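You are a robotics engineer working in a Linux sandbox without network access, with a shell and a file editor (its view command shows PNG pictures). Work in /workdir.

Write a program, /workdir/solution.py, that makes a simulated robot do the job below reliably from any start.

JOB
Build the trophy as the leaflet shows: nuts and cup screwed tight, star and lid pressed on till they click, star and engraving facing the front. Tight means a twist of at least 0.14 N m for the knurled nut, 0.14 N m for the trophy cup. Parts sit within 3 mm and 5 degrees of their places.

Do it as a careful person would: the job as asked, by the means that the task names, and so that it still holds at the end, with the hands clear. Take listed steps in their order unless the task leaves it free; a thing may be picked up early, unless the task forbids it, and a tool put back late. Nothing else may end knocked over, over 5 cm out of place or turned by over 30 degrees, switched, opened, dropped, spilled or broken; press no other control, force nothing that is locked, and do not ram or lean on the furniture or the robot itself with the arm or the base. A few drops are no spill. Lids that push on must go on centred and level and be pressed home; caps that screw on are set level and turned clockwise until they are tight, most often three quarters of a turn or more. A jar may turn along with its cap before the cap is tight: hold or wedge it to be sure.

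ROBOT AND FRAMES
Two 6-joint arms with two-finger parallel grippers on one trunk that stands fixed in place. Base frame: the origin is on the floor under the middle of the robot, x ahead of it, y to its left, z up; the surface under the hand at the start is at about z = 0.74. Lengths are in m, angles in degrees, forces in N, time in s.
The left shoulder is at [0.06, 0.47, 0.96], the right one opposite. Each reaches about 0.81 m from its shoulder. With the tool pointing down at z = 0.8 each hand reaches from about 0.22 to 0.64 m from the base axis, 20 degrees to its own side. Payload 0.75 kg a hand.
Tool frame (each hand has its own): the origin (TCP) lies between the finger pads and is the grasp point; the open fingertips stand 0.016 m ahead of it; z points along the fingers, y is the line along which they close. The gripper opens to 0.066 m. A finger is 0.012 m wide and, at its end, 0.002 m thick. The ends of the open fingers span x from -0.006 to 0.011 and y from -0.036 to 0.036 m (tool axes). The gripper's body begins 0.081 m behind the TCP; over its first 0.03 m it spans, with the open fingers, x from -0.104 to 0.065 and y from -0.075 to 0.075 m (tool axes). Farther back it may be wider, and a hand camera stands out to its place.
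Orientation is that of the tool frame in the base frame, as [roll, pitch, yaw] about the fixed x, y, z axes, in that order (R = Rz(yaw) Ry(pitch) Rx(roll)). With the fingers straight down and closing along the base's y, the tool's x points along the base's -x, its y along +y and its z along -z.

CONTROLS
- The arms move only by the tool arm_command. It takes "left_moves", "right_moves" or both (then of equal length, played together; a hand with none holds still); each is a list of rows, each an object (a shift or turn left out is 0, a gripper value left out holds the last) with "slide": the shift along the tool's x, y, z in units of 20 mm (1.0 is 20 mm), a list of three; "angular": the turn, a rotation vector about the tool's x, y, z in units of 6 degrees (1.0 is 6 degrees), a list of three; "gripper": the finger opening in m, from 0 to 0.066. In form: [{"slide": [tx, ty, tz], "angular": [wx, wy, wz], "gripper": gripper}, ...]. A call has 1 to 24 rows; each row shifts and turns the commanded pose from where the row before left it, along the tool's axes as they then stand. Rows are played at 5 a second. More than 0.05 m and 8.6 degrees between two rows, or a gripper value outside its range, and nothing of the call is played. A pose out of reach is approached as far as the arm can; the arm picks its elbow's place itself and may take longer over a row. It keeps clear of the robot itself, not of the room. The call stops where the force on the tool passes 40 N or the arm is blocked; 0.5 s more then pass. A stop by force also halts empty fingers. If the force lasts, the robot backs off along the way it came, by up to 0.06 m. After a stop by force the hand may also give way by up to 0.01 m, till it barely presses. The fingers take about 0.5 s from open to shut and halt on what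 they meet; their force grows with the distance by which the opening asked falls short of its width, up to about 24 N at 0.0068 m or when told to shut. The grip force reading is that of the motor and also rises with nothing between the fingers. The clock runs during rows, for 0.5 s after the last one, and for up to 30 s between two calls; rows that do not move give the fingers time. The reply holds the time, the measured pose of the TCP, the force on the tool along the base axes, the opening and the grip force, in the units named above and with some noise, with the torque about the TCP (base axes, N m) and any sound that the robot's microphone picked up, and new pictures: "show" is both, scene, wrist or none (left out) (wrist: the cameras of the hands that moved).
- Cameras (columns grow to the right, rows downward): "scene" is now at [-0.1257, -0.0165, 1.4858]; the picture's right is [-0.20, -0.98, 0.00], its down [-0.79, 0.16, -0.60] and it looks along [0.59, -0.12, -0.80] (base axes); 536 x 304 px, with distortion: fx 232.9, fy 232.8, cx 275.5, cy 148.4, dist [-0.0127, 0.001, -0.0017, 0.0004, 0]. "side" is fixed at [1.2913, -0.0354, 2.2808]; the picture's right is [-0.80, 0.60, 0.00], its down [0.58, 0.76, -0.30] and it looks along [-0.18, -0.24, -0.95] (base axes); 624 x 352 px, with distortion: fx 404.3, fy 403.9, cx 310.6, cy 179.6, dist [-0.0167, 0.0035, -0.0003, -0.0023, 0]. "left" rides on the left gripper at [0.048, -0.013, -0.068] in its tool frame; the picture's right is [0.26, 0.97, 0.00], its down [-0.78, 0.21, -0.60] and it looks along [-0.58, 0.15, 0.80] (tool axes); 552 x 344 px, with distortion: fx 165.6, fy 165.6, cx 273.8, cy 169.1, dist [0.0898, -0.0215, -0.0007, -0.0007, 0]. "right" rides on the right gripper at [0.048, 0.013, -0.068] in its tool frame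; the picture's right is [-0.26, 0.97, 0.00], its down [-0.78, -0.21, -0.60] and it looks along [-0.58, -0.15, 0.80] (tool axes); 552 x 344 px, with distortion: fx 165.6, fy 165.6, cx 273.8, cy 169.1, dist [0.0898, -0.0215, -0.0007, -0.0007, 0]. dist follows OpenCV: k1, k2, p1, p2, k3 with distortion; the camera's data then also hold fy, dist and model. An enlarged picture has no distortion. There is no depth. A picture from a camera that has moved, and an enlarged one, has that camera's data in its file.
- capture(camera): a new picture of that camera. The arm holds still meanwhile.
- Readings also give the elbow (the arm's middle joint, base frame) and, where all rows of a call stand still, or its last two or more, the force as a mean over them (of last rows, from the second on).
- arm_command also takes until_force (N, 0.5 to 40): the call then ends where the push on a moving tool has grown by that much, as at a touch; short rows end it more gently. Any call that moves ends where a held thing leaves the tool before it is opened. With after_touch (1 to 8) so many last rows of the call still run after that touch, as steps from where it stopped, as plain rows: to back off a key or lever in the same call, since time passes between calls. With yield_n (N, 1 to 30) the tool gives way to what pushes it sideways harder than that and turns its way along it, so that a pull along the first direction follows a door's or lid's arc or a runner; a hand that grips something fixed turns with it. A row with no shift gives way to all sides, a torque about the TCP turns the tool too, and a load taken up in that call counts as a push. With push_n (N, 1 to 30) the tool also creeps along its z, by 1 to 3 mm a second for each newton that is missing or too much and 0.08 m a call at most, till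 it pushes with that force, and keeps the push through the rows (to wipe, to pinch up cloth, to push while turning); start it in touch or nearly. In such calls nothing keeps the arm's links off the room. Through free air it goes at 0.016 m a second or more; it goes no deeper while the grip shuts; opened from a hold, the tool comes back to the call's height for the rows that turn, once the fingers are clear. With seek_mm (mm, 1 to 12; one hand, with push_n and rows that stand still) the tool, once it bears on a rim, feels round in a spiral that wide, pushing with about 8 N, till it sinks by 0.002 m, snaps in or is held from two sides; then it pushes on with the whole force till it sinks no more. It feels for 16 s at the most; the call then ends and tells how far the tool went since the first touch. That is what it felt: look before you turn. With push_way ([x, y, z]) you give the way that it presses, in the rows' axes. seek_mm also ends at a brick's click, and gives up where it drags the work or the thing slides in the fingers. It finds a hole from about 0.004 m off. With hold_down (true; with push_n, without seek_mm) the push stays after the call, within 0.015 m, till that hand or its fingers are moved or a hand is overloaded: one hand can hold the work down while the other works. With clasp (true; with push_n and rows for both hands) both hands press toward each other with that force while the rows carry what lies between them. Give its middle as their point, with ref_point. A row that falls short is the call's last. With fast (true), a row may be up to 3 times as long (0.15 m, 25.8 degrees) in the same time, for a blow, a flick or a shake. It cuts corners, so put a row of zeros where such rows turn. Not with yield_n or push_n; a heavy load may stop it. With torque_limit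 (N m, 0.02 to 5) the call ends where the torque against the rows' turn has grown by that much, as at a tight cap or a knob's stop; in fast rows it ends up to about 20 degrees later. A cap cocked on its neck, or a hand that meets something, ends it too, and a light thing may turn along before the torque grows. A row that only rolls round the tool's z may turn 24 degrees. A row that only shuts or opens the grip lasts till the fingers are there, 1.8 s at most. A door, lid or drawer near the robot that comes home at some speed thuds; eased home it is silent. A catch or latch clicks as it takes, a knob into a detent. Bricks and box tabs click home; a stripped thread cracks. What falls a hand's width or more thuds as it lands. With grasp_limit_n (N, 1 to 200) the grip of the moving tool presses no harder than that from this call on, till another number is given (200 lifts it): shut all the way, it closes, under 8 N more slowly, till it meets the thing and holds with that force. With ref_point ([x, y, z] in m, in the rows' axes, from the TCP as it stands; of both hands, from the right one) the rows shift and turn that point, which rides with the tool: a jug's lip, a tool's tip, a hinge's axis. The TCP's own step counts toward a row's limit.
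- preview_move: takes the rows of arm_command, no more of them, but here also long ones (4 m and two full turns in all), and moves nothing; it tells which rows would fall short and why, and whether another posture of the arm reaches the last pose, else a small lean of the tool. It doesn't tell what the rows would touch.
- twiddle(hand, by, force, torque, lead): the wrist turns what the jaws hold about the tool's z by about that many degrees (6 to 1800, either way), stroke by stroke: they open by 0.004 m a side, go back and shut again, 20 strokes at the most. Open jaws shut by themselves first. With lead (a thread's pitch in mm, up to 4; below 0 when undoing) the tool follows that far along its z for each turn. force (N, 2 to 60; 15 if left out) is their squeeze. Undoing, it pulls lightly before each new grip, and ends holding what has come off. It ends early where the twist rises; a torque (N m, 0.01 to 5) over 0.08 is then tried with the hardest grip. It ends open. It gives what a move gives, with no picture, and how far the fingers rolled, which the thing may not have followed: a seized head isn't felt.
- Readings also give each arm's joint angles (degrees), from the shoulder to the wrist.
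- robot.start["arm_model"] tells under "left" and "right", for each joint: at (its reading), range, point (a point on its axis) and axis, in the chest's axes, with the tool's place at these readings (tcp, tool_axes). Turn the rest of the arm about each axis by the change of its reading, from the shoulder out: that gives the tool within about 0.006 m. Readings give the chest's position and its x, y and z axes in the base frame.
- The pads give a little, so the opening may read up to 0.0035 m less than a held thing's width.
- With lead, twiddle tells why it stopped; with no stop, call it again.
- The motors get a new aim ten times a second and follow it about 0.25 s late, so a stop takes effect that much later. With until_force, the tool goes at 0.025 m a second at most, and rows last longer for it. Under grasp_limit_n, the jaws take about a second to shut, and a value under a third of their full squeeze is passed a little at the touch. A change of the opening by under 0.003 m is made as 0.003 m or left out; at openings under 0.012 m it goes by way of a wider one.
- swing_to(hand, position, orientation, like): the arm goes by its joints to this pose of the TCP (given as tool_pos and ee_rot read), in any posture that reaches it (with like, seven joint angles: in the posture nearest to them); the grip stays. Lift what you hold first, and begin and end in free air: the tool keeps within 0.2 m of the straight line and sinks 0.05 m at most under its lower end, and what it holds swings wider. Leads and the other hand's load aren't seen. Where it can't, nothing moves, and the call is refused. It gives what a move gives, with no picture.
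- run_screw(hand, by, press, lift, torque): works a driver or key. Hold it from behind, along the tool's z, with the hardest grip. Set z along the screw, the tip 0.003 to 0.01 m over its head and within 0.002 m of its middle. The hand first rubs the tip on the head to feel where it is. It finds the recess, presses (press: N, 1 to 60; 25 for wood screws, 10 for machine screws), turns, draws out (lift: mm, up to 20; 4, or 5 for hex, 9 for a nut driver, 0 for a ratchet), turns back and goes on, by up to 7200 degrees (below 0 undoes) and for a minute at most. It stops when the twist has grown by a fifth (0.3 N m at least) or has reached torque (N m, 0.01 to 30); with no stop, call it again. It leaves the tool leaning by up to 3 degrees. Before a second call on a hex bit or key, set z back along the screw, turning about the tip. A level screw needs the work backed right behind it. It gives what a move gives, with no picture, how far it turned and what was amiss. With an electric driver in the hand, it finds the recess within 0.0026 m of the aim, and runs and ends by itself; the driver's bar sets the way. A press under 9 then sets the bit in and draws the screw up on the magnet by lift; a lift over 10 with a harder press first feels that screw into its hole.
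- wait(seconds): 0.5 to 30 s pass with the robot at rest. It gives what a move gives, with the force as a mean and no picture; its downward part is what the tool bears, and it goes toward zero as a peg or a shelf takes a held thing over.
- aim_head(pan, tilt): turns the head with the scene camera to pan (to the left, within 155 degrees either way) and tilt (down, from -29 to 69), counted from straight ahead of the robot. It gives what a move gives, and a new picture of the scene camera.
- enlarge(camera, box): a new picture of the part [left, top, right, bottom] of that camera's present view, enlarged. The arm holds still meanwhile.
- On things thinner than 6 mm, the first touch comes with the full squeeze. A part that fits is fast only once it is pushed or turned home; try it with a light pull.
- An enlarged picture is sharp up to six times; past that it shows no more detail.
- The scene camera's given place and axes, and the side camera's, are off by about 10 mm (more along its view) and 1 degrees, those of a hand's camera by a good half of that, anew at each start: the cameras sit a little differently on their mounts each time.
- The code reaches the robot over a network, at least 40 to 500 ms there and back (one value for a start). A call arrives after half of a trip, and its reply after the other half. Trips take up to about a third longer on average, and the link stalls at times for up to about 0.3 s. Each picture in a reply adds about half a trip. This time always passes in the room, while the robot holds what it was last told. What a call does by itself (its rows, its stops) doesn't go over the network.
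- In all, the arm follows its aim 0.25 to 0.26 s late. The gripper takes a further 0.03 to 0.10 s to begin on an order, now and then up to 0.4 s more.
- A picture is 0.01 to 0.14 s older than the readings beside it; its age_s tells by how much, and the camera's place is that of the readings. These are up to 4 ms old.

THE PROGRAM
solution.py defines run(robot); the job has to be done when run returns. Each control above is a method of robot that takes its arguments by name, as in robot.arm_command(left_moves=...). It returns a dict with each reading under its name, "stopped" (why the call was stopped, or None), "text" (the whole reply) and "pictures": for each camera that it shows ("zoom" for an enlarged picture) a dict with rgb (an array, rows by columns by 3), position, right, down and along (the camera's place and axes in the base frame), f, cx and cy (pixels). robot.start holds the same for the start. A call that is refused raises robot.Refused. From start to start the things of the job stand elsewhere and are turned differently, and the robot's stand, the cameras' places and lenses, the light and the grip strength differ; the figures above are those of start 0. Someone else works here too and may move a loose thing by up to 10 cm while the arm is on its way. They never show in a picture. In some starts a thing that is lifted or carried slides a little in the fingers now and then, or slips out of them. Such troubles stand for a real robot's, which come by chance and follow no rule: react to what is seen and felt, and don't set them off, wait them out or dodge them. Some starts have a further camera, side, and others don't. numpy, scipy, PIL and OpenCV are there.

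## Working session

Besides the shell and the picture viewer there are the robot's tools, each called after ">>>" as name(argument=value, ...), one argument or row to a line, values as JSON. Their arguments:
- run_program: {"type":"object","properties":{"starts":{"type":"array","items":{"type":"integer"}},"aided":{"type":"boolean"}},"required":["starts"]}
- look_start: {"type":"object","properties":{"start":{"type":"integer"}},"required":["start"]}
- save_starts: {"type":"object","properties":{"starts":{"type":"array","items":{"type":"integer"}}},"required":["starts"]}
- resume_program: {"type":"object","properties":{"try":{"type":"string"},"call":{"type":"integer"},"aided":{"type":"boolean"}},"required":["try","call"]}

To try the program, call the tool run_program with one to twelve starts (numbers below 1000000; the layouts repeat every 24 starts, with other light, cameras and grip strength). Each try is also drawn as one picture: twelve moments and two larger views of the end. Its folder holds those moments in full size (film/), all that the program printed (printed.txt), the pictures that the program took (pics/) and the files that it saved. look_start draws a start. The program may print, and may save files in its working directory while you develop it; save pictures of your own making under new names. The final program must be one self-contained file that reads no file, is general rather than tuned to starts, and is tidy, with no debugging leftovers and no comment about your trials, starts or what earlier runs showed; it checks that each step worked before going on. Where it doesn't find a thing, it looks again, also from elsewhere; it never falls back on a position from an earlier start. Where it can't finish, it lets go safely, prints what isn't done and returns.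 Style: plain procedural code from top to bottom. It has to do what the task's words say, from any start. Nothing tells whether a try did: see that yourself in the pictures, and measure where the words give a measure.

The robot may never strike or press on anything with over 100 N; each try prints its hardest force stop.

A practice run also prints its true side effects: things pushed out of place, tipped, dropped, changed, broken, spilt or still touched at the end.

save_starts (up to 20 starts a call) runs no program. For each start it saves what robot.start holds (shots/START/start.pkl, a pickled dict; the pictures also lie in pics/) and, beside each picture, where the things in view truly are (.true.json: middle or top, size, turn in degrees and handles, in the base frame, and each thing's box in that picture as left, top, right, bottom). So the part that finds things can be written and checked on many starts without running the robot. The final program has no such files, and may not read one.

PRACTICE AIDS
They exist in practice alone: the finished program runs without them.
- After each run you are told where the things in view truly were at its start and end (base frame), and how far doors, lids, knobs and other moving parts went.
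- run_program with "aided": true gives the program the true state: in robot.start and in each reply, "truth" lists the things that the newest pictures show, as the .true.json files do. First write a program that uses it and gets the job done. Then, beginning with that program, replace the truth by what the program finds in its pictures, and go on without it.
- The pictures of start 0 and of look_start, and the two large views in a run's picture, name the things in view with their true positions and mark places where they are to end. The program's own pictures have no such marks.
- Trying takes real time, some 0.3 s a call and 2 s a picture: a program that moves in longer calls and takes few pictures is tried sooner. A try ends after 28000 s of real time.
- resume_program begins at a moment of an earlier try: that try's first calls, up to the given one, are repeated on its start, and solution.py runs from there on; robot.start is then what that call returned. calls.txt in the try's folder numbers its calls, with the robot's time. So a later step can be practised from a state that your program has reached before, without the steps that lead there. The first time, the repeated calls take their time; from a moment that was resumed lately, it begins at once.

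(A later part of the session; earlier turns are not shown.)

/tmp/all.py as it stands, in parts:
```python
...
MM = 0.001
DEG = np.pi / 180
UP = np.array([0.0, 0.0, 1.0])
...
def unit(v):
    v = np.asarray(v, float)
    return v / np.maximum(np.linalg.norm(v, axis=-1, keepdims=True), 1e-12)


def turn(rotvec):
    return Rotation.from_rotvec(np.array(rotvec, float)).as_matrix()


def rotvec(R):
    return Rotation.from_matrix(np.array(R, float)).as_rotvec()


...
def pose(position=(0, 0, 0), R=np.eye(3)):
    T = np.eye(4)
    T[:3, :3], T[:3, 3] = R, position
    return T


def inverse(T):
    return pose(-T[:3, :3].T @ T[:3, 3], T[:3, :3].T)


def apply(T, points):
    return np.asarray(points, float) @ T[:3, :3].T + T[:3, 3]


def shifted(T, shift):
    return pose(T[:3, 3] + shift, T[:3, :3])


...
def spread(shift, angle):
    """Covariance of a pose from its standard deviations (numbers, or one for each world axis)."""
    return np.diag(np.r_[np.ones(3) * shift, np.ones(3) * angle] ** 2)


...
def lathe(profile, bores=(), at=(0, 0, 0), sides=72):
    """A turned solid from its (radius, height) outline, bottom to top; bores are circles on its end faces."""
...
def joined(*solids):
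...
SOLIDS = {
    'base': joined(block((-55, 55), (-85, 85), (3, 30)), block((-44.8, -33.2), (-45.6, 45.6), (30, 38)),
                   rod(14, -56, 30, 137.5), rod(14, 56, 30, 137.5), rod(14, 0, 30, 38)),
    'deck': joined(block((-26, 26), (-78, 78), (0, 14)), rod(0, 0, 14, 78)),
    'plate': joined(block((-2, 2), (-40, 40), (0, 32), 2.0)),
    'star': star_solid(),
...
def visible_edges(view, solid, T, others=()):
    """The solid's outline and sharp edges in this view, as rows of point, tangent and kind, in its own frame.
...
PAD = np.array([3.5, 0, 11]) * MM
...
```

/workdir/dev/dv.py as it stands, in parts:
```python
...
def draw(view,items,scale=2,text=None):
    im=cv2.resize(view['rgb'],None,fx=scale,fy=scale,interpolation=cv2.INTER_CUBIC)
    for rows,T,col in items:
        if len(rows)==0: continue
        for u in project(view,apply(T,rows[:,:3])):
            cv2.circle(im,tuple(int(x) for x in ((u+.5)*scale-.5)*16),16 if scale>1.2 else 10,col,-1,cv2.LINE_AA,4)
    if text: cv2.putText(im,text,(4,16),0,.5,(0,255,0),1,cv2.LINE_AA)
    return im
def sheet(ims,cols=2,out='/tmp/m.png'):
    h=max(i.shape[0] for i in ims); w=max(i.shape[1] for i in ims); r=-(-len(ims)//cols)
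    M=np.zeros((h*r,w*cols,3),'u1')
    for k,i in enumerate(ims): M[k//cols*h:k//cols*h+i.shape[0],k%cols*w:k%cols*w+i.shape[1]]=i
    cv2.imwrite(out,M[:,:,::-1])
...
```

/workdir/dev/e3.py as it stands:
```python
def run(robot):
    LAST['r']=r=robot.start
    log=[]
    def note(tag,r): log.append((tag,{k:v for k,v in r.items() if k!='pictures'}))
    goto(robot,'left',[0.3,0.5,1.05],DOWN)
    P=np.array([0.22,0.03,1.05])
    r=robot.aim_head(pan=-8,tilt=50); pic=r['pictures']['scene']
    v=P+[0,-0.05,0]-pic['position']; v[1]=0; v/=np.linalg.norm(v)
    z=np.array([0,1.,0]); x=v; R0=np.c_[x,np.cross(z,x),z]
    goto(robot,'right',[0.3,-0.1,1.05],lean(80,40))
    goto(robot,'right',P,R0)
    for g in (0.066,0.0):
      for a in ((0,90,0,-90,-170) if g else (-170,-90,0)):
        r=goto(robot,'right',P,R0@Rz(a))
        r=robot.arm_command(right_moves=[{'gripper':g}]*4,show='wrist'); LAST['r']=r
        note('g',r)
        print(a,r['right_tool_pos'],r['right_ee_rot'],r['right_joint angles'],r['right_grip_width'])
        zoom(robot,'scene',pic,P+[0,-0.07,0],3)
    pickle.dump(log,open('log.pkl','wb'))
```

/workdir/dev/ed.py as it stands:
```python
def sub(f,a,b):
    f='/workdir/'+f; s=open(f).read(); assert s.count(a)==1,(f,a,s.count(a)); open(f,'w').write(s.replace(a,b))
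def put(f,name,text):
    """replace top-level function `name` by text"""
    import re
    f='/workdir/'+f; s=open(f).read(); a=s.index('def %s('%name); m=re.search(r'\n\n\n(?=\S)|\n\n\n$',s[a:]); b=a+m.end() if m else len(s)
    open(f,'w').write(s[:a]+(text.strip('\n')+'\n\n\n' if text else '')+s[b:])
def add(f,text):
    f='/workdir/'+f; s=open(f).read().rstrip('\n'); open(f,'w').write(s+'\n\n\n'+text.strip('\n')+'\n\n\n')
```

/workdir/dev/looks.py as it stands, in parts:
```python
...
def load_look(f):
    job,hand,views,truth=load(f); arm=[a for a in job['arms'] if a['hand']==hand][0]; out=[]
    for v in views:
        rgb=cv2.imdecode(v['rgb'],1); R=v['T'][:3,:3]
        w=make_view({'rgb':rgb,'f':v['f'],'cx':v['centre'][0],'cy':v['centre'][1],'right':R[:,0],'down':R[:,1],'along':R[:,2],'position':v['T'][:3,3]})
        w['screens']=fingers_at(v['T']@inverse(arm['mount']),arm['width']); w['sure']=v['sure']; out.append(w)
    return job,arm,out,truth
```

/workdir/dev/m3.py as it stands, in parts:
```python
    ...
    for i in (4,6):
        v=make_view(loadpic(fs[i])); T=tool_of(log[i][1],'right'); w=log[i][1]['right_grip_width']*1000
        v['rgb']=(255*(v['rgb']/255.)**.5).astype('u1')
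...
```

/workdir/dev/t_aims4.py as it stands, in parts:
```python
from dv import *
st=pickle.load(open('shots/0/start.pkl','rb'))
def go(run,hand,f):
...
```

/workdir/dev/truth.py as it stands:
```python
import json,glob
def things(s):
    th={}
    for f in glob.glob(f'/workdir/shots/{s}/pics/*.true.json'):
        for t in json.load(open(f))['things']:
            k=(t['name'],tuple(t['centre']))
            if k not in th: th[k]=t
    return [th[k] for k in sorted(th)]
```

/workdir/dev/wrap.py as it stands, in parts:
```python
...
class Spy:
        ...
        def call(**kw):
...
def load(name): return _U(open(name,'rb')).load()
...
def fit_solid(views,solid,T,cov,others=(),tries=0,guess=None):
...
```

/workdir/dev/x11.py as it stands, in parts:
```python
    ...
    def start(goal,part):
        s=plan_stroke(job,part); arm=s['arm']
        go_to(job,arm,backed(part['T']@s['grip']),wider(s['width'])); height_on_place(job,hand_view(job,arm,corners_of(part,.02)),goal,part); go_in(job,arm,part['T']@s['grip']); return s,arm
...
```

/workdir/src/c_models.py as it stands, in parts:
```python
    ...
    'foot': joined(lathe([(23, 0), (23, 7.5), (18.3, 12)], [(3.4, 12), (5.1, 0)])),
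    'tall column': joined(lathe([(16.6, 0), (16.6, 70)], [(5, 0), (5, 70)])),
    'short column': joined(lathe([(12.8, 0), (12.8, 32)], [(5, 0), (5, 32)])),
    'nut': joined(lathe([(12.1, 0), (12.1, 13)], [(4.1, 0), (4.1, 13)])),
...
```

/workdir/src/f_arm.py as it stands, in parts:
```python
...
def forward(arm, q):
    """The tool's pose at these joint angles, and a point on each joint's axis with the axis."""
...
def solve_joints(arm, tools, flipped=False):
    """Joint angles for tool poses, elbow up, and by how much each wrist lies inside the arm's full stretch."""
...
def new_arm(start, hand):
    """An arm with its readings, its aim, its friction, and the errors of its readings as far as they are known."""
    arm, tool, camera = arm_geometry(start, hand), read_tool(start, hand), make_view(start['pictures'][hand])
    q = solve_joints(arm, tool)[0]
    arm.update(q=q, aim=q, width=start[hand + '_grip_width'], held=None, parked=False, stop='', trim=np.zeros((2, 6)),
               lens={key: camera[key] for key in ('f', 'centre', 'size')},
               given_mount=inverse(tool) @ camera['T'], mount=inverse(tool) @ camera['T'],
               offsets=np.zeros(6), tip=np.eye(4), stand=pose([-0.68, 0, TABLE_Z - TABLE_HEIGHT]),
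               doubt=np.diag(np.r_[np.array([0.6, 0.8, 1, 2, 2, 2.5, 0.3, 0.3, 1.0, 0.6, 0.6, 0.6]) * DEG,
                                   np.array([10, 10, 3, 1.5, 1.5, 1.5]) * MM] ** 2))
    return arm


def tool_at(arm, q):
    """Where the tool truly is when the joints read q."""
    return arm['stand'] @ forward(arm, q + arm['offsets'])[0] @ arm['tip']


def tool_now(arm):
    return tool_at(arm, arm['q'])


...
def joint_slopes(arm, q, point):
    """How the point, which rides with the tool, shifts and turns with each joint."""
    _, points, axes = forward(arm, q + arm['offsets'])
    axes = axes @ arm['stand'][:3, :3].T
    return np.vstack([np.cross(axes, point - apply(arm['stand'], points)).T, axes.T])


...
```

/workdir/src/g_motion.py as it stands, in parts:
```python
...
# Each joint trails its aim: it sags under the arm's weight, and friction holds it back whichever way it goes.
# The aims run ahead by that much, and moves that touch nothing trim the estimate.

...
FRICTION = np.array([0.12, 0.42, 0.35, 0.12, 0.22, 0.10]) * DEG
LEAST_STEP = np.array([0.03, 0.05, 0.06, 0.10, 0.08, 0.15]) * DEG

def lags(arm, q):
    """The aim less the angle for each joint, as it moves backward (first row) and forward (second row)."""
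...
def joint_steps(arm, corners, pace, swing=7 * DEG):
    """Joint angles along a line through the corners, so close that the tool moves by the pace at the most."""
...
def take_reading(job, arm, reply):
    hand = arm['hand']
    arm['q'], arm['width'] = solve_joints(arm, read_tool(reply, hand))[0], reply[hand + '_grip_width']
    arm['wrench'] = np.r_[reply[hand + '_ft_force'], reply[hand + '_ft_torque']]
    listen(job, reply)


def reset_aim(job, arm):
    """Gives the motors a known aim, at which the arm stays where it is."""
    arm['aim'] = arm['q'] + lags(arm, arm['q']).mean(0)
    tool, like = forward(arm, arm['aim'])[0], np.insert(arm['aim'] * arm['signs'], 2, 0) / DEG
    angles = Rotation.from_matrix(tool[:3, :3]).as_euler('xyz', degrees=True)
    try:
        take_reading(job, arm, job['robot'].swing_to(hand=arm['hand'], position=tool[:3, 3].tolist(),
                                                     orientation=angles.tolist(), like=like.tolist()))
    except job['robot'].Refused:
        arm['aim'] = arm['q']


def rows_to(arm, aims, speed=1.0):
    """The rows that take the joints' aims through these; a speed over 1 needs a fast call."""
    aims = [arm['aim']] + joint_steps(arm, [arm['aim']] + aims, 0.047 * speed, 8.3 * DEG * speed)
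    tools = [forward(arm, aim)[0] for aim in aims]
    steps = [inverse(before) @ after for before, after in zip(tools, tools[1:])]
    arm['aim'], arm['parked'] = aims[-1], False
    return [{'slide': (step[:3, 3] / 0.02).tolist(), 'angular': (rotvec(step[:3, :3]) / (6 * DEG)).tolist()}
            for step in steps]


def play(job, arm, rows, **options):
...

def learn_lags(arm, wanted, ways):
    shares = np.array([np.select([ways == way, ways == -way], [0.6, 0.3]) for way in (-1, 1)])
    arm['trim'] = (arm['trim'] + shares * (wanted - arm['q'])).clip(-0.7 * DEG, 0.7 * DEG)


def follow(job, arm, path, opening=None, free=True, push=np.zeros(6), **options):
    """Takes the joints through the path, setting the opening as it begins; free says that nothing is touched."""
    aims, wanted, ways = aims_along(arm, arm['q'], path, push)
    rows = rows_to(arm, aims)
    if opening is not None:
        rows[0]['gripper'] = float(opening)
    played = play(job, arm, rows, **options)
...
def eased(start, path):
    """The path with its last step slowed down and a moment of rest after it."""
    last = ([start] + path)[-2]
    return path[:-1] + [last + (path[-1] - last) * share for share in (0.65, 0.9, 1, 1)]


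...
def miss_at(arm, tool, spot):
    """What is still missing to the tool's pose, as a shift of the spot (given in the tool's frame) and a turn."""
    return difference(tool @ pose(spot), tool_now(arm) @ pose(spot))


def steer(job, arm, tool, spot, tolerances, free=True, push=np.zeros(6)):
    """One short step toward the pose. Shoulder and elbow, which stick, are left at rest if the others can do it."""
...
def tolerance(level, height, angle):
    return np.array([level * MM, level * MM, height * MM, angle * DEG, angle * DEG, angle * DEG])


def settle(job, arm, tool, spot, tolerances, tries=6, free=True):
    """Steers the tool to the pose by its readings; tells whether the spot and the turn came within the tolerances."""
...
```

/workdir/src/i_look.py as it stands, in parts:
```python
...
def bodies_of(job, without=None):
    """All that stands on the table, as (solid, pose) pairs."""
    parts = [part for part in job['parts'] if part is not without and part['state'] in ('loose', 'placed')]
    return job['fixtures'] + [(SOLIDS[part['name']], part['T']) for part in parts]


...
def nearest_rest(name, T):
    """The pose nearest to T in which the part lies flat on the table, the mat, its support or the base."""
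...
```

```bash
cd /workdir && cat src/d_vision.py | sed -n 95,269p; cat dev/looks.py; ./py - <<'E'
import sys; sys.path.insert(0,'/workdir/dev')
from truth import things
for t in things(6): print({k:v for k,v in t.items() if k in('name','size','tilt','centre')})
E
```

```text
    pixels, normals, offsets, s = profiles(view, rows, T, reach)
    left, middle, right = s[:, 1:-3], s[:, 2:-2], s[:, 3:-1]
    peaks = np.where((middle > left) & (middle >= right) & (middle > 0.3), middle, 0)
    best = np.argsort(-peaks, axis=1)[:, :count]
    left, middle, right, peaks = (np.take_along_axis(a, best, 1) for a in (left, middle, right, peaks))
    places = offsets[2:-2][best] + 0.25 * (right - left) / np.maximum(2 * middle - left - right, 1e-6) * (peaks > 0)
    weights = np.minimum(peaks, 1) ** 2 * np.minimum(1, 2.5 * peaks / np.maximum(peaks[:, :1], 1e-6))
    return normals, places + (pixels * normals).sum(1)[:, None], weights


def fit_pose(views, rows_of, start, covariance, pivot=None, reaches=(8, 4, 2), guess=None, worth=np.inf):
    """Moves a body until its edges, rows_of(view, pose), lie on those of the views.

    The covariance, about the pivot, holds it near the start; a view counts for so many edges as it is worth. Gives
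    the pose, its covariance, the share of the edges that are confirmed, their number, and how unlikely the move was."""
    pivot = start[:3, 3] if pivot is None else pivot
    own_pivot, prior = apply(inverse(start), pivot), np.linalg.inv(covariance)
    T = start if guess is None else guess
    for reach in reaches:
        found = [(v, rows) + find_edges(v, rows, T, reach) for v in views for rows in [rows_of(v, T)] if len(rows)]
        for scale in np.geomspace(max(reach / 2, 0.8), max(reach / 6, 0.6), 4):
            centre = apply(T, own_pivot)
            away = np.r_[centre - pivot, rotvec(T[:3, :3] @ start[:3, :3].T)]
            normal, pull, confirmed, total = prior.copy(), -prior @ away, 0.0, 0
            for view, rows, normals, places, weights in found:
                points = apply(T, rows[:, :3])
                pixels = project(view, points)
                misses = places - (pixels * normals).sum(1)[:, None]
                liking = weights / (1 + (misses / scale) ** 2) ** 2
                pick = liking.argmax(1)[:, None]
                miss, weight = np.take_along_axis(misses, pick, 1)[:, 0], liking.max(1)
                depth = (points - view['T'][:3, 3]) @ view['T'][:3, 2]
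                slope = np.c_[normals * view['f'], -((pixels - view['centre']) * normals).sum(1)] / depth[:, None]
                slope = slope @ view['T'][:3, :3].T
                jacobian = np.c_[slope, np.cross(points - centre, slope)]
                weight = weight * np.where(rows[:, 6] == 2, 2.0, 0.5) / scale ** 2 * min(1, worth / len(rows))
                normal += jacobian.T @ (jacobian * weight[:, None])
                pull += jacobian.T @ (miss * weight)
                confirmed += (weights * np.exp(-0.5 * (misses / 1.3) ** 2)).max(1).sum()
                total += len(rows)
            T = nudged(T, np.linalg.solve(normal, pull), centre)
    return {'T': T, 'covariance': np.linalg.inv(normal), 'share': confirmed / max(total, 1), 'count': total,
            'surprise': away @ prior @ away}


def search_pose(views, rows_of, start, covariance, pivot=None, tries=1500, keep=5):
    """Like fit_pose, from the most promising of many poses drawn from the covariance."""
    pivot = start[:3, 3] if pivot is None else pivot
    draws = np.random.default_rng(0).standard_normal((tries, 6)) * np.linspace(0, 1, tries)[:, None] ** 0.3 * 1.3
    steps = draws @ np.linalg.cholesky(covariance).T
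    turns = turn(steps[:, 3:])
    scores, reach = np.zeros(tries), 4
    for view in views:
        rows = rows_of(view, start)
        rows = rows[::len(rows) // 250 + 1]
        if len(rows):
            points = np.einsum('kij,nj->kni', turns, apply(start, rows[:, :3]) - pivot) + pivot + steps[:, None, :3]
            pixels, normals = edge_frames(view, rows, start)
            moves = ((project(view, points) - pixels) * normals).sum(2)
            widest = int(np.clip(np.percentile(np.abs(moves), 95), 4, 90))
            blur = np.clip(widest / 10, 1, 4)
            reach = max(reach, int(2.5 * blur))
            strength = cv2.dilate(profiles(view, rows, start, widest)[3].clip(0, 1.5) ** 2, np.ones((1, 3)))
            strength = cv2.GaussianBlur(strength, (2 * int(6 * blur) + 1, 1), 2 * blur)
            columns = np.round(2 * (moves + widest + 1)).astype(int).clip(0, strength.shape[1] - 1)
            scores += strength[np.arange(len(rows)), columns].sum(1)
    fits, tried = [], []
    for k in np.r_[0, np.argsort(-scores)[:60]]:
        if len(fits) <= keep and all(np.linalg.norm(draws[k] - draws[j]) > 0.8 for j in tried):
            tried.append(k)
            guess = nudged(start, steps[k], pivot)
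            fits.append(fit_pose(views, rows_of, start, covariance, pivot, (reach, reach // 2 + 1, 3), guess))
    most = max(fit['count'] for fit in fits)
    best = max(fits, key=lambda fit: fit['share'] * (fit['count'] / max(most, 1)) ** 0.5 - 0.003 * fit['surprise'])
    return fit_pose(views, rows_of, start, covariance, pivot, (3, 2), best['T'])


def mat_rows():
    """The mat's grid lines, in pieces of 25 mm, and the rim of its top, about the middle of the top."""
    rows = []
    for axis in (0, 1):
        run, side = np.eye(3)[axis], np.eye(3)[1 - axis]
        length, width = np.floor(MAT_HALF / GRID)[[axis, 1 - axis]] * GRID
        for offset in np.arange(-width, width + MM, GRID):
            rows += [np.r_[p, run, 2] for p in along(side * offset - run * length, side * offset + run * length, 0.025)]
        for sign in (-1, 1):
            middle = side * sign * MAT_HALF[1 - axis]
            rows += [np.r_[p, run, 0] for p in along(middle - run * MAT_HALF[axis], middle + run * MAT_HALF[axis], 0.008)]
    return np.array(rows)


MAT_ROWS = mat_rows()


def body_rows(view, bodies, shown):
    """The visible edges of the shown bodies, in world axes."""
    rows = [np.zeros((0, 7))]
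    for solid, T in shown:
        own = visible_edges(view, solid, T, [body for body in bodies if body[1] is not T])
        rows.append(np.c_[apply(T, own[:, :3]), own[:, 3:6] @ T[:3, :3].T, own[:, 6]])
    return np.vstack(rows)


def landmarks(view, bodies, steady):
    """Rows, in world axes, of the mat and of the steady bodies, as far as none of the bodies hides them."""
    eye = view['T'][:3, 3]
    sight = MAT_ROWS[:, :3] - eye
    rows = MAT_ROWS[inside(view, project(view, MAT_ROWS[:, :3]), 4) & (sight @ view['T'][:3, 2] > 0.02)
                    & (unit(sight)[:, 2] < -0.2)
                    & ((np.linalg.norm(sight, axis=1) < view['f'] / 600) | (MAT_ROWS[:, 6] < 2))]
    return np.vstack([rows[~hidden(rows[:, :3], eye, bodies + view['screens'], -2 * MM)], body_rows(view, bodies, steady)])


def corrected(view, correction):
    return dict(view, T=correction @ view['T'], screens=[(s, correction @ T) for s, T in view['screens']])


def register(views, bodies, steady, covariance, pivot, tries):
    """Finds the correction that the camera's pose needs for the mat and the steady bodies to lie where they are seen."""
    def rows_of(seen, world):
        return landmarks(corrected(seen, inverse(world)), bodies, steady)

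    fit = search_pose(views, rows_of, np.eye(4), covariance, pivot, tries, 1 + tries // 500)
    return dict(fit, correction=inverse(fit['T']))


def fit_solid(views, solid, T, covariance, others=(), tries=0, guess=None):
    """Fits a solid to the views; the covariance is about the solid's middle.

    With tries it is a search. With a guess, an earlier fit, it keeps only what the views tell beyond the model's flaws."""
    def rows_of(seen, at):
        return visible_edges(seen, solid, at, others)

    middle = apply(T, solid['middle'])
    if tries:
        return search_pose(views, rows_of, T, covariance, middle, tries, 1 + tries // 500)
    if guess is not None:
        return fit_pose(views, rows_of, T, covariance, middle, (4, 3, 2), guess, 12)
    return fit_pose(views, rows_of, T, covariance, middle, (5, 3, 2))


def silhouette(view, bodies):
    mask = np.zeros(view['size'][::-1], np.uint8)
    for solid, T in bodies:
        for piece in solid['pieces']:
            corners = cv2.convexHull((16 * project(view, apply(T, piece['corners'])).clip(-9999, 9999)).astype(np.int32))
            cv2.fillConvexPoly(mask, corners, 1, cv2.LINE_8, 4)
    return mask


def window(view, low, high):
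    """The part of a view between two pixel corners, for drawing silhouettes, and its slices."""
    low, high = np.clip(low, 0, view['size']).astype(int), np.clip(high, 0, view['size']).astype(int)
    return dict(view, centre=view['centre'] - low, size=high - low), np.s_[low[1]:high[1], low[0]:high[0]]


def stitched(pictures):
    """One picture from enlargements that were all taken from one place."""
    def lens(p):
        return np.array([[p['f'], 0, p['cx']], [0, p['f'], p['cy']], [0, 0, 1]]) @ [p['right'], p['down'], p['along']]

    first = pictures[0]
    maps = [lens(first) @ np.linalg.inv(lens(p)) for p in pictures]
    height, width = first['rgb'].shape[:2]
    frame = np.array([[[0, 0], [width, 0], [width, height], [0, height]]], float)
    corners = np.vstack([cv2.perspectiveTransform(frame, H)[0] for H in maps])
    low, size = corners.min(0), np.ptp(corners, axis=0).astype(int)
    fade = np.outer(*[np.minimum(np.arange(n), np.arange(n)[::-1]).clip(0, 30) for n in (height, width)])
    total = sum(cv2.warpPerspective(np.dstack([p['rgb'] * fade[..., None], fade]).astype(np.float32),
                                    np.array([[1, 0, -low[0]], [0, 1, -low[1]], [0, 0, 1]]) @ H, tuple(size.tolist()))
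                for p, H in zip(pictures, maps))
    rgb = (total[..., :3] / np.maximum(total[..., 3:], 1e-3)).clip(0, 255).astype(np.uint8)
    return dict(first, rgb=rgb, cx=first['cx'] - low[0], cy=first['cy'] - low[1])


from dv import *
import pickle
class _U(pickle.Unpickler):
    def persistent_load(s,k): return SOLIDS[k]
def load(name): return _U(open(name,'rb')).load()
def load_look(f):
    job,hand,views,truth=load(f); arm=[a for a in job['arms'] if a['hand']==hand][0]; out=[]
    for v in views:
        rgb=cv2.imdecode(v['rgb'],1); R=v['T'][:3,:3]
        w=make_view({'rgb':rgb,'f':v['f'],'cx':v['centre'][0],'cy':v['centre'][1],'right':R[:,0],'down':R[:,1],'along':R[:,2],'position':v['T'][:3,3]})
        w['screens']=fingers_at(v['T']@inverse(arm['mount']),arm['width']); w['sure']=v['sure']; out.append(w)
    return job,arm,out,truth
{'name': 'engraved plate', 'centre': [0.545, 0.285, 0.768], 'size': [0.08, 0.004, 0.032], 'tilt': 0}
{'name': 'flat collar', 'centre': [0.384, -0.351, 0.753], 'size': [0.038, 0.036, 0.008], 'tilt': 31}
{'name': 'knurled nut', 'centre': [0.438, 0.251, 0.758], 'size': [0.024, 0.023, 0.013], 'tilt': 0}
{'name': 'knurled nut', 'centre': [0.452, -0.248, 0.758], 'size': [0.024, 0.023, 0.013], 'tilt': 0}
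{'name': 'red job board', 'centre': [0.655, -0.015, 0.75], 'size': [0.86, 0.53, 0.02], 'tilt': 0}
{'name': 'short column', 'centre': [0.366, -0.294, 0.756], 'size': [0.026, 0.025, 0.032], 'tilt': 0}
{'name': 'small riser', 'centre': [0.586, -0.408, 0.759], 'size': [0.036, 0.034, 0.014], 'tilt': 0}
{'name': 'star ornament', 'centre': [0.543, 0.215, 0.761], 'size': [0.04, 0.025, 0.061], 'tilt': 100}
{'name': 'tall column', 'centre': [0.397, 0.366, 0.787], 'size': [0.034, 0.032, 0.07], 'tilt': 0}
{'name': 'tall column', 'centre': [0.576, -0.29, 0.787], 'size': [0.034, 0.032, 0.07], 'tilt': 0}
{'name': 'trophy base', 'centre': [0.51, -0.015, 0.821], 'size': [0.17, 0.11, 0.137], 'tilt': 0}
{'name': 'trophy cup', 'centre': [0.645, -0.215, 0.785], 'size': [0.054, 0.054, 0.066], 'tilt': 0}
{'name': 'trophy lid', 'centre': [0.645, -0.325, 0.771], 'size': [0.056, 0.055, 0.039], 'tilt': 0}
{'name': 'upper deck', 'centre': [0.64, 0.275, 0.799], 'size': [0.156, 0.052, 0.078], 'tilt': 0}
{'name': 'wide column foot', 'centre': [0.384, -0.08, 0.756], 'size': [0.046, 0.044, 0.012], 'tilt': 27}
{'name': 'wide column foot', 'centre': [0.55, 0.369, 0.758], 'size': [0.046, 0.044, 0.012], 'tilt': 0}
```

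```bash
cd /workdir && cat > dev/t_bias.py <<'E'
from looks import *
import collections
def variants(name):
    if name=='tall column': return {r:joined(lathe([(r,0),(r,70)],[(h,0),(h,70)])) for r,h in((16.6,5),(17,5),(17.3,5))}
    if name=='short column': return {r:joined(lathe([(r,0),(r,32)],[(5,0),(5,32)])) for r in(12.8,13,13.3)}
    return {0:SOLIDS[name]}
res=collections.defaultdict(list); ims=[]
for f in sorted(glob.glob('runs/031_start*/look_*.pkl')):
    if 'start1/' in f and 255<int(f[-8:-4])<450: continue
    job,arm,views,truth=load_look(f)
    if not views[0]['sure'] or arm['held'] or job['base']['state']!='placed': continue
    v=views[0]
    for p in job['parts']:
        if p['state'] not in('loose','placed') or p['T'][2,2]**2<.99 or p['name']=='base': continue
        c=apply(p['T'],SOLIDS[p['name']]['middle'])
        if np.linalg.norm(c-apply(v['T']@inverse(arm['mount']),PAD))>.075: continue
        T=p['T'].copy()
        if p['state']=='loose': T=nearest_rest(p['name'],T)
        else:
            g=[g for g in job['goals'] if g['move'] and g['move']['part'] is p][0]; T[2,3]=g['offset'][2,3]+{'base':0,'deck':.112,'cup':.18}[g['support']['name']]
        for k,s in variants(p['name']).items():
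            fit=fit_solid([v],s,T,spread([1.5*MM,1.5*MM,2.5*MM],.7*DEG),bodies_of(job,p),300)
            if fit['share']>.5: res[p['name'],k,p['state']].append((round((fit['T']-T)[2,3]*1000,1),round(fit['share'],2)))
            if p['name'] in('tall column','star') and k in(0,16.6) and len(ims)<40: ims.append((p['name'],p['state'],draw(v,[(visible_edges(v,s,T,bodies_of(job,p))[::2],T,(0,255,0))],1.5,f[-20:])))
for k,v in sorted(res.items()): print(k,' '.join('%.1f/%.2f'%x for x in v))
sheet([[i for n,s,i in ims if n==a and s==b][0] for a,b in(('tall column','loose'),('tall column','placed'))]+[i for n,s,i in ims if n=='star' and s=='placed'][:2])
E
./py dev/t_bias.py
```

```text
('collar', 0, 'placed') 0.1/0.96
('cup', 0, 'placed') 3.7/0.62
('deck', 0, 'loose') 0.4/0.91 0.4/0.95
('deck', 0, 'placed') 1.1/0.92 0.1/0.92 0.2/0.85 0.0/0.83 0.3/0.95 0.3/0.84 -1.2/0.91 0.2/0.86 -0.2/0.87 0.4/0.91
('foot', 0, 'loose') 0.3/0.93 0.6/0.91 -0.2/0.89
('foot', 0, 'placed') 0.7/0.89 0.5/0.84 0.9/0.85 0.5/0.86
('lid', 0, 'loose') 0.3/0.84
('lid', 0, 'placed') 6.2/0.79
('nut', 0, 'loose') -0.7/0.91 -0.7/0.88 0.0/0.93 0.1/0.91 -0.2/0.86 -0.1/0.93
('nut', 0, 'placed') 6.4/0.82 -0.4/0.86 6.4/0.88 5.7/0.83 0.4/0.80 -0.7/0.69
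('plate', 0, 'loose') 2.3/0.53 -2.1/0.87
('plate', 0, 'placed') -0.1/0.82 1.4/0.88
('riser', 0, 'loose') -0.5/0.91 0.6/0.91
('riser', 0, 'placed') -1.0/0.89 -0.2/0.80 -0.8/0.69
('short column', 12.8, 'loose') 1.2/0.95 0.7/0.81
('short column', 12.8, 'placed') 1.6/0.78
('short column', 13, 'loose') 0.7/0.97 0.4/0.87
('short column', 13, 'placed') 0.9/0.82
('short column', 13.3, 'loose') -0.1/0.97 -0.4/0.90
('short column', 13.3, 'placed') -0.0/0.83 1.1/0.77
('star', 0, 'placed') 2.5/0.72 2.0/0.93 1.1/0.51 1.6/0.88 1.0/0.91 -0.4/0.92 1.5/0.90
('tall column', 16.6, 'loose') 3.2/0.80 0.8/0.90 2.7/0.72 2.5/0.78 2.4/0.85 2.6/0.74
('tall column', 16.6, 'placed') 2.1/0.71 3.1/0.74 2.7/0.72 0.7/0.90 0.4/0.88 1.6/0.84 1.8/0.76
('tall column', 17, 'loose') 1.5/0.81 0.0/0.91 1.1/0.75 2.1/0.76 1.0/0.88 1.6/0.80
('tall column', 17, 'placed') 1.2/0.70 1.0/0.73 0.7/0.71 -0.0/0.91 0.5/0.87 0.3/0.86 1.1/0.81
('tall column', 17.3, 'loose') 0.1/0.81 -0.5/0.92 0.3/0.78 0.9/0.75 -0.0/0.87 1.0/0.80
('tall column', 17.3, 'placed') -0.3/0.67 -0.6/0.71 -0.9/0.69 -0.6/0.89 0.3/0.84 -0.1/0.84 0.0/0.83
```

View /tmp/m.png

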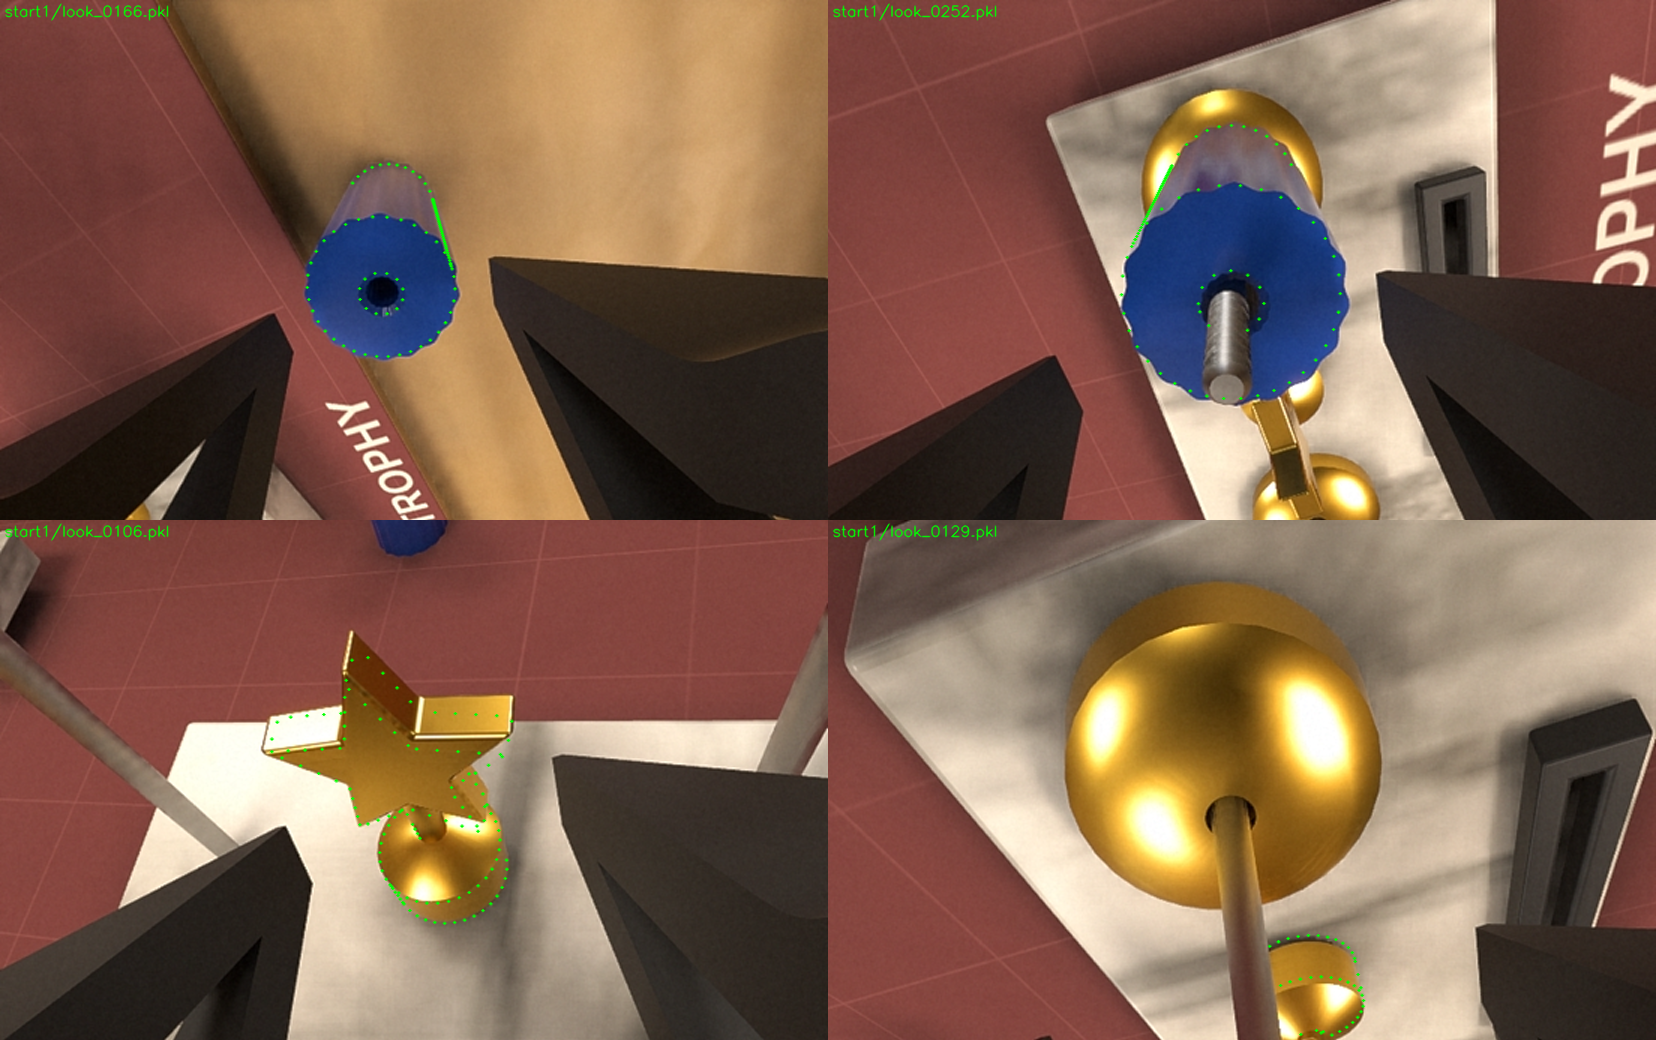

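```bash
cd /workdir && cp -r src src_bak_4
./py - <<'E'
import sys; sys.path.insert(0,'/workdir/dev')
from ed import *
sub('src/c_models.py',"lathe([(16.6, 0), (16.6, 70)]","lathe([(17.2, 0), (17.2, 70)]")
sub('src/c_models.py',"lathe([(12.8, 0), (12.8, 32)]","lathe([(13.2, 0), (13.2, 32)]")
sub('src/f_arm.py',"""stop='', trim=np.zeros((2, 6)),
""","""stop='',
               command=tool, trim=np.zeros((2, 6)), drift=np.zeros(3),
""")
sub('src/g_motion.py',"""# The aims run ahead by that much, and moves that touch nothing trim the estimate.""",
"""# The aims run ahead by that much. Moves that touch nothing trim the estimate, and tell the drift: by how much the
# commanded position has to lie beside the one that the aims stand for.""")
put('src/g_motion.py','reset_aim','''
def reset_aim(job, arm):
    """Gives the motors a known aim, at which the arm stays where it is."""
    arm['aim'] = arm['q'] + lags(arm, arm['q']).mean(0)
    tool, like = shifted(forward(arm, arm['aim'])[0], arm['drift']), np.insert(arm['aim'] * arm['signs'], 2, 0) / DEG
    angles = Rotation.from_matrix(tool[:3, :3]).as_euler('xyz', degrees=True)
    try:
        take_reading(job, arm, job['robot'].swing_to(hand=arm['hand'], position=tool[:3, 3].tolist(),
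                                                     orientation=angles.tolist(), like=like.tolist()))
        arm['command'] = tool
    except job['robot'].Refused:
        arm['aim'], arm['command'] = arm['q'], forward(arm, arm['q'])[0]
''')
put('src/g_motion.py','rows_to','''
def rows_to(arm, aims, speed=1.0):
    """The rows that take the joints' aims through these; a speed over 1 needs a fast call."""
    aims = joint_steps(arm, [arm['aim']] + aims, 0.045 * speed, 8.3 * DEG * speed)
    tools = [arm['command']] + [shifted(forward(arm, aim)[0], arm['drift']) for aim in aims]
    steps = [inverse(before) @ after for before, after in zip(tools, tools[1:])]
    arm['aim'], arm['command'], arm['parked'] = aims[-1], tools[-1], False
    return [{'slide': (step[:3, 3] / 0.02).tolist(), 'angular': (rotvec(step[:3, :3]) / (6 * DEG)).tolist()}
            for step in steps]
''')
put('src/g_motion.py','learn_lags','''
def learn_lags(arm, wanted, ways):
    shares = np.array([np.select([ways == way, ways == -way], [0.6, 0.3]) for way in (-1, 1)])
    trim = arm['trim'] + shares * (wanted - arm['q'])
    slopes = np.linalg.pinv(joint_slopes(arm, arm['q'], tool_now(arm)[:3, 3]))[:, :3]
    weighed = slopes.T / TRIM_SPREAD ** 2
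    step = np.linalg.solve(weighed @ slopes + np.eye(3) / MM ** 2, weighed @ trim.mean(0)) / 2
    step = (arm['drift'] + step.clip(-1.5 * MM, 1.5 * MM)).clip(-6 * MM, 6 * MM) - arm['drift']
    arm['drift'], arm['aim'] = arm['drift'] + step, arm['aim'] - slopes @ step
    arm['trim'] = (trim - slopes @ step).clip(-0.7 * DEG, 0.7 * DEG)
''')
sub('src/g_motion.py',"LEAST_STEP =","TRIM_SPREAD = np.array([0.15, 0.50, 0.30, 0.50, 0.40, 0.60]) * DEG\nLEAST_STEP =")
E
cat > dev/t_sim.py <<'E'
import sys
from dv import *
if len(sys.argv)>1:
    for f in ('f_arm','g_motion'): exec(open('src_bak_4/%s.py'%f).read())
st=pickle.load(open('shots/0/start.pkl','rb'))
class R:
    Refused=Exception
    def __init__(s,rng,off):
        s.a=new_arm(st,'right'); s.q=s.a['q'].copy(); s.rng=rng; s.off=off; s.k=1+.15*rng.standard_normal(6); s.f=1+.2*rng.standard_normal(6); s.n=0
    def go(s):
        aim=solve_joints(s.a,shifted(s.cmd,s.off+.55*MM*s.rng.standard_normal(3)))[0]; L=lags(s.a,s.q); m=L.mean(0)*s.k; b=(L[1]-L[0])/2*s.f
        s.q=np.clip(s.q,aim-m-b,aim-m+b)
    def rep(s):
        T=forward(s.a,s.q)[0]; s.n+=1
        return {'right_tool_pos':T[:3,3],'right_ee_rot':Rotation.from_matrix(T[:3,:3]).as_euler('xyz',degrees=True),'right_grip_width':.03,'right_ft_force':[0]*3,'right_ft_torque':[0]*3,'stopped':None,'text':''}
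    def swing_to(s,hand,position,orientation,like): s.cmd=pose(position,Rotation.from_euler('xyz',orientation,degrees=True).as_matrix()); s.go(); return s.rep()
    def arm_command(s,right_moves):
        last=None
        for row in right_moves:
            assert np.linalg.norm(row['slide'])<2.5
            s.cmd=s.cmd@pose(np.array(row['slide'])*.02,turn(np.array(row['angular'])*6*DEG))
            if np.linalg.norm(row['slide'])+np.linalg.norm(row['angular'])>1e-6: s.go()
        return s.rep()
for mag in (0,3):
  out={}
  for seed in range(12):
    rng=np.random.default_rng(seed); r=R(rng,unit(rng.standard_normal(3))*mag*MM); arm=new_arm(st,'right'); job={'robot':r,'clicks':0,'latched':False}; reset_aim(job,arm)
    for k,q in enumerate([[16,5,117,0,50,0],[30,30,100,20,40,10],[40,25,112,0,42,-39],[34,46,40,0,94,-54],[20,36,110,-60,40,90],[36,49,69,30,40,-57],[10,40,90,0,40,0],[33,43,55,0,81,-100],[20,36,110,-60,40,90],[34,46,40,0,94,-54]]):
        q=np.array(q)*DEG; arm['trim']=arm['trim']/2; follow(job,arm,eased(arm['q'],joint_steps(arm,[arm['q'],q],.036))+[q]); T=tool_at(arm,q); e0=miss_at(arm,T,PAD)[:3]*1e3
        n=r.n; ok=settle(job,arm,shifted(T,-9*MM*UP),PAD,tolerance(.8,1.5,1.2),6); n=r.n-n; es=[]
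        for d in (13,16,17.5): steer(job,arm,shifted(T,-d*MM*UP),PAD,tolerance(.6,1.2,1.3),False); es.append(miss_at(arm,shifted(T,-d*MM*UP),PAD)[:3]*1e3)
        es=np.array(es); out.setdefault('stretch' if q[2]<1 else 'normal',[]).append([np.linalg.norm(e0[:2]),abs(e0[2]),ok,n,np.linalg.norm(es[:,:2],axis=1).mean(),np.abs(es[:,2]).mean()])
  for k,v in out.items(): print(mag,k,'land xy,z; ok; steers; xy,z',np.mean(v,0))
E
./py dev/t_sim.py old; ./py dev/t_sim.py
```

```text
0 normal land xy,z; ok; steers; xy,z [1.14 1.68 0.99 1.69 0.6  0.77]
0 stretch land xy,z; ok; steers; xy,z [0.79 2.1  0.97 1.72 0.6  1.52]
3 normal land xy,z; ok; steers; xy,z [2.   2.13 1.   2.3  0.69 0.92]
3 stretch land xy,z; ok; steers; xy,z [1.89 2.45 0.69 3.22 1.16 1.83]
0 normal land xy,z; ok; steers; xy,z [1.16 1.69 0.99 1.69 0.59 0.74]
0 stretch land xy,z; ok; steers; xy,z [0.79 1.97 1.   1.75 0.57 1.35]
3 normal land xy,z; ok; steers; xy,z [1.44 1.95 1.   1.76 0.66 0.83]
3 stretch land xy,z; ok; steers; xy,z [0.82 2.01 0.97 1.97 0.57 1.33]
```

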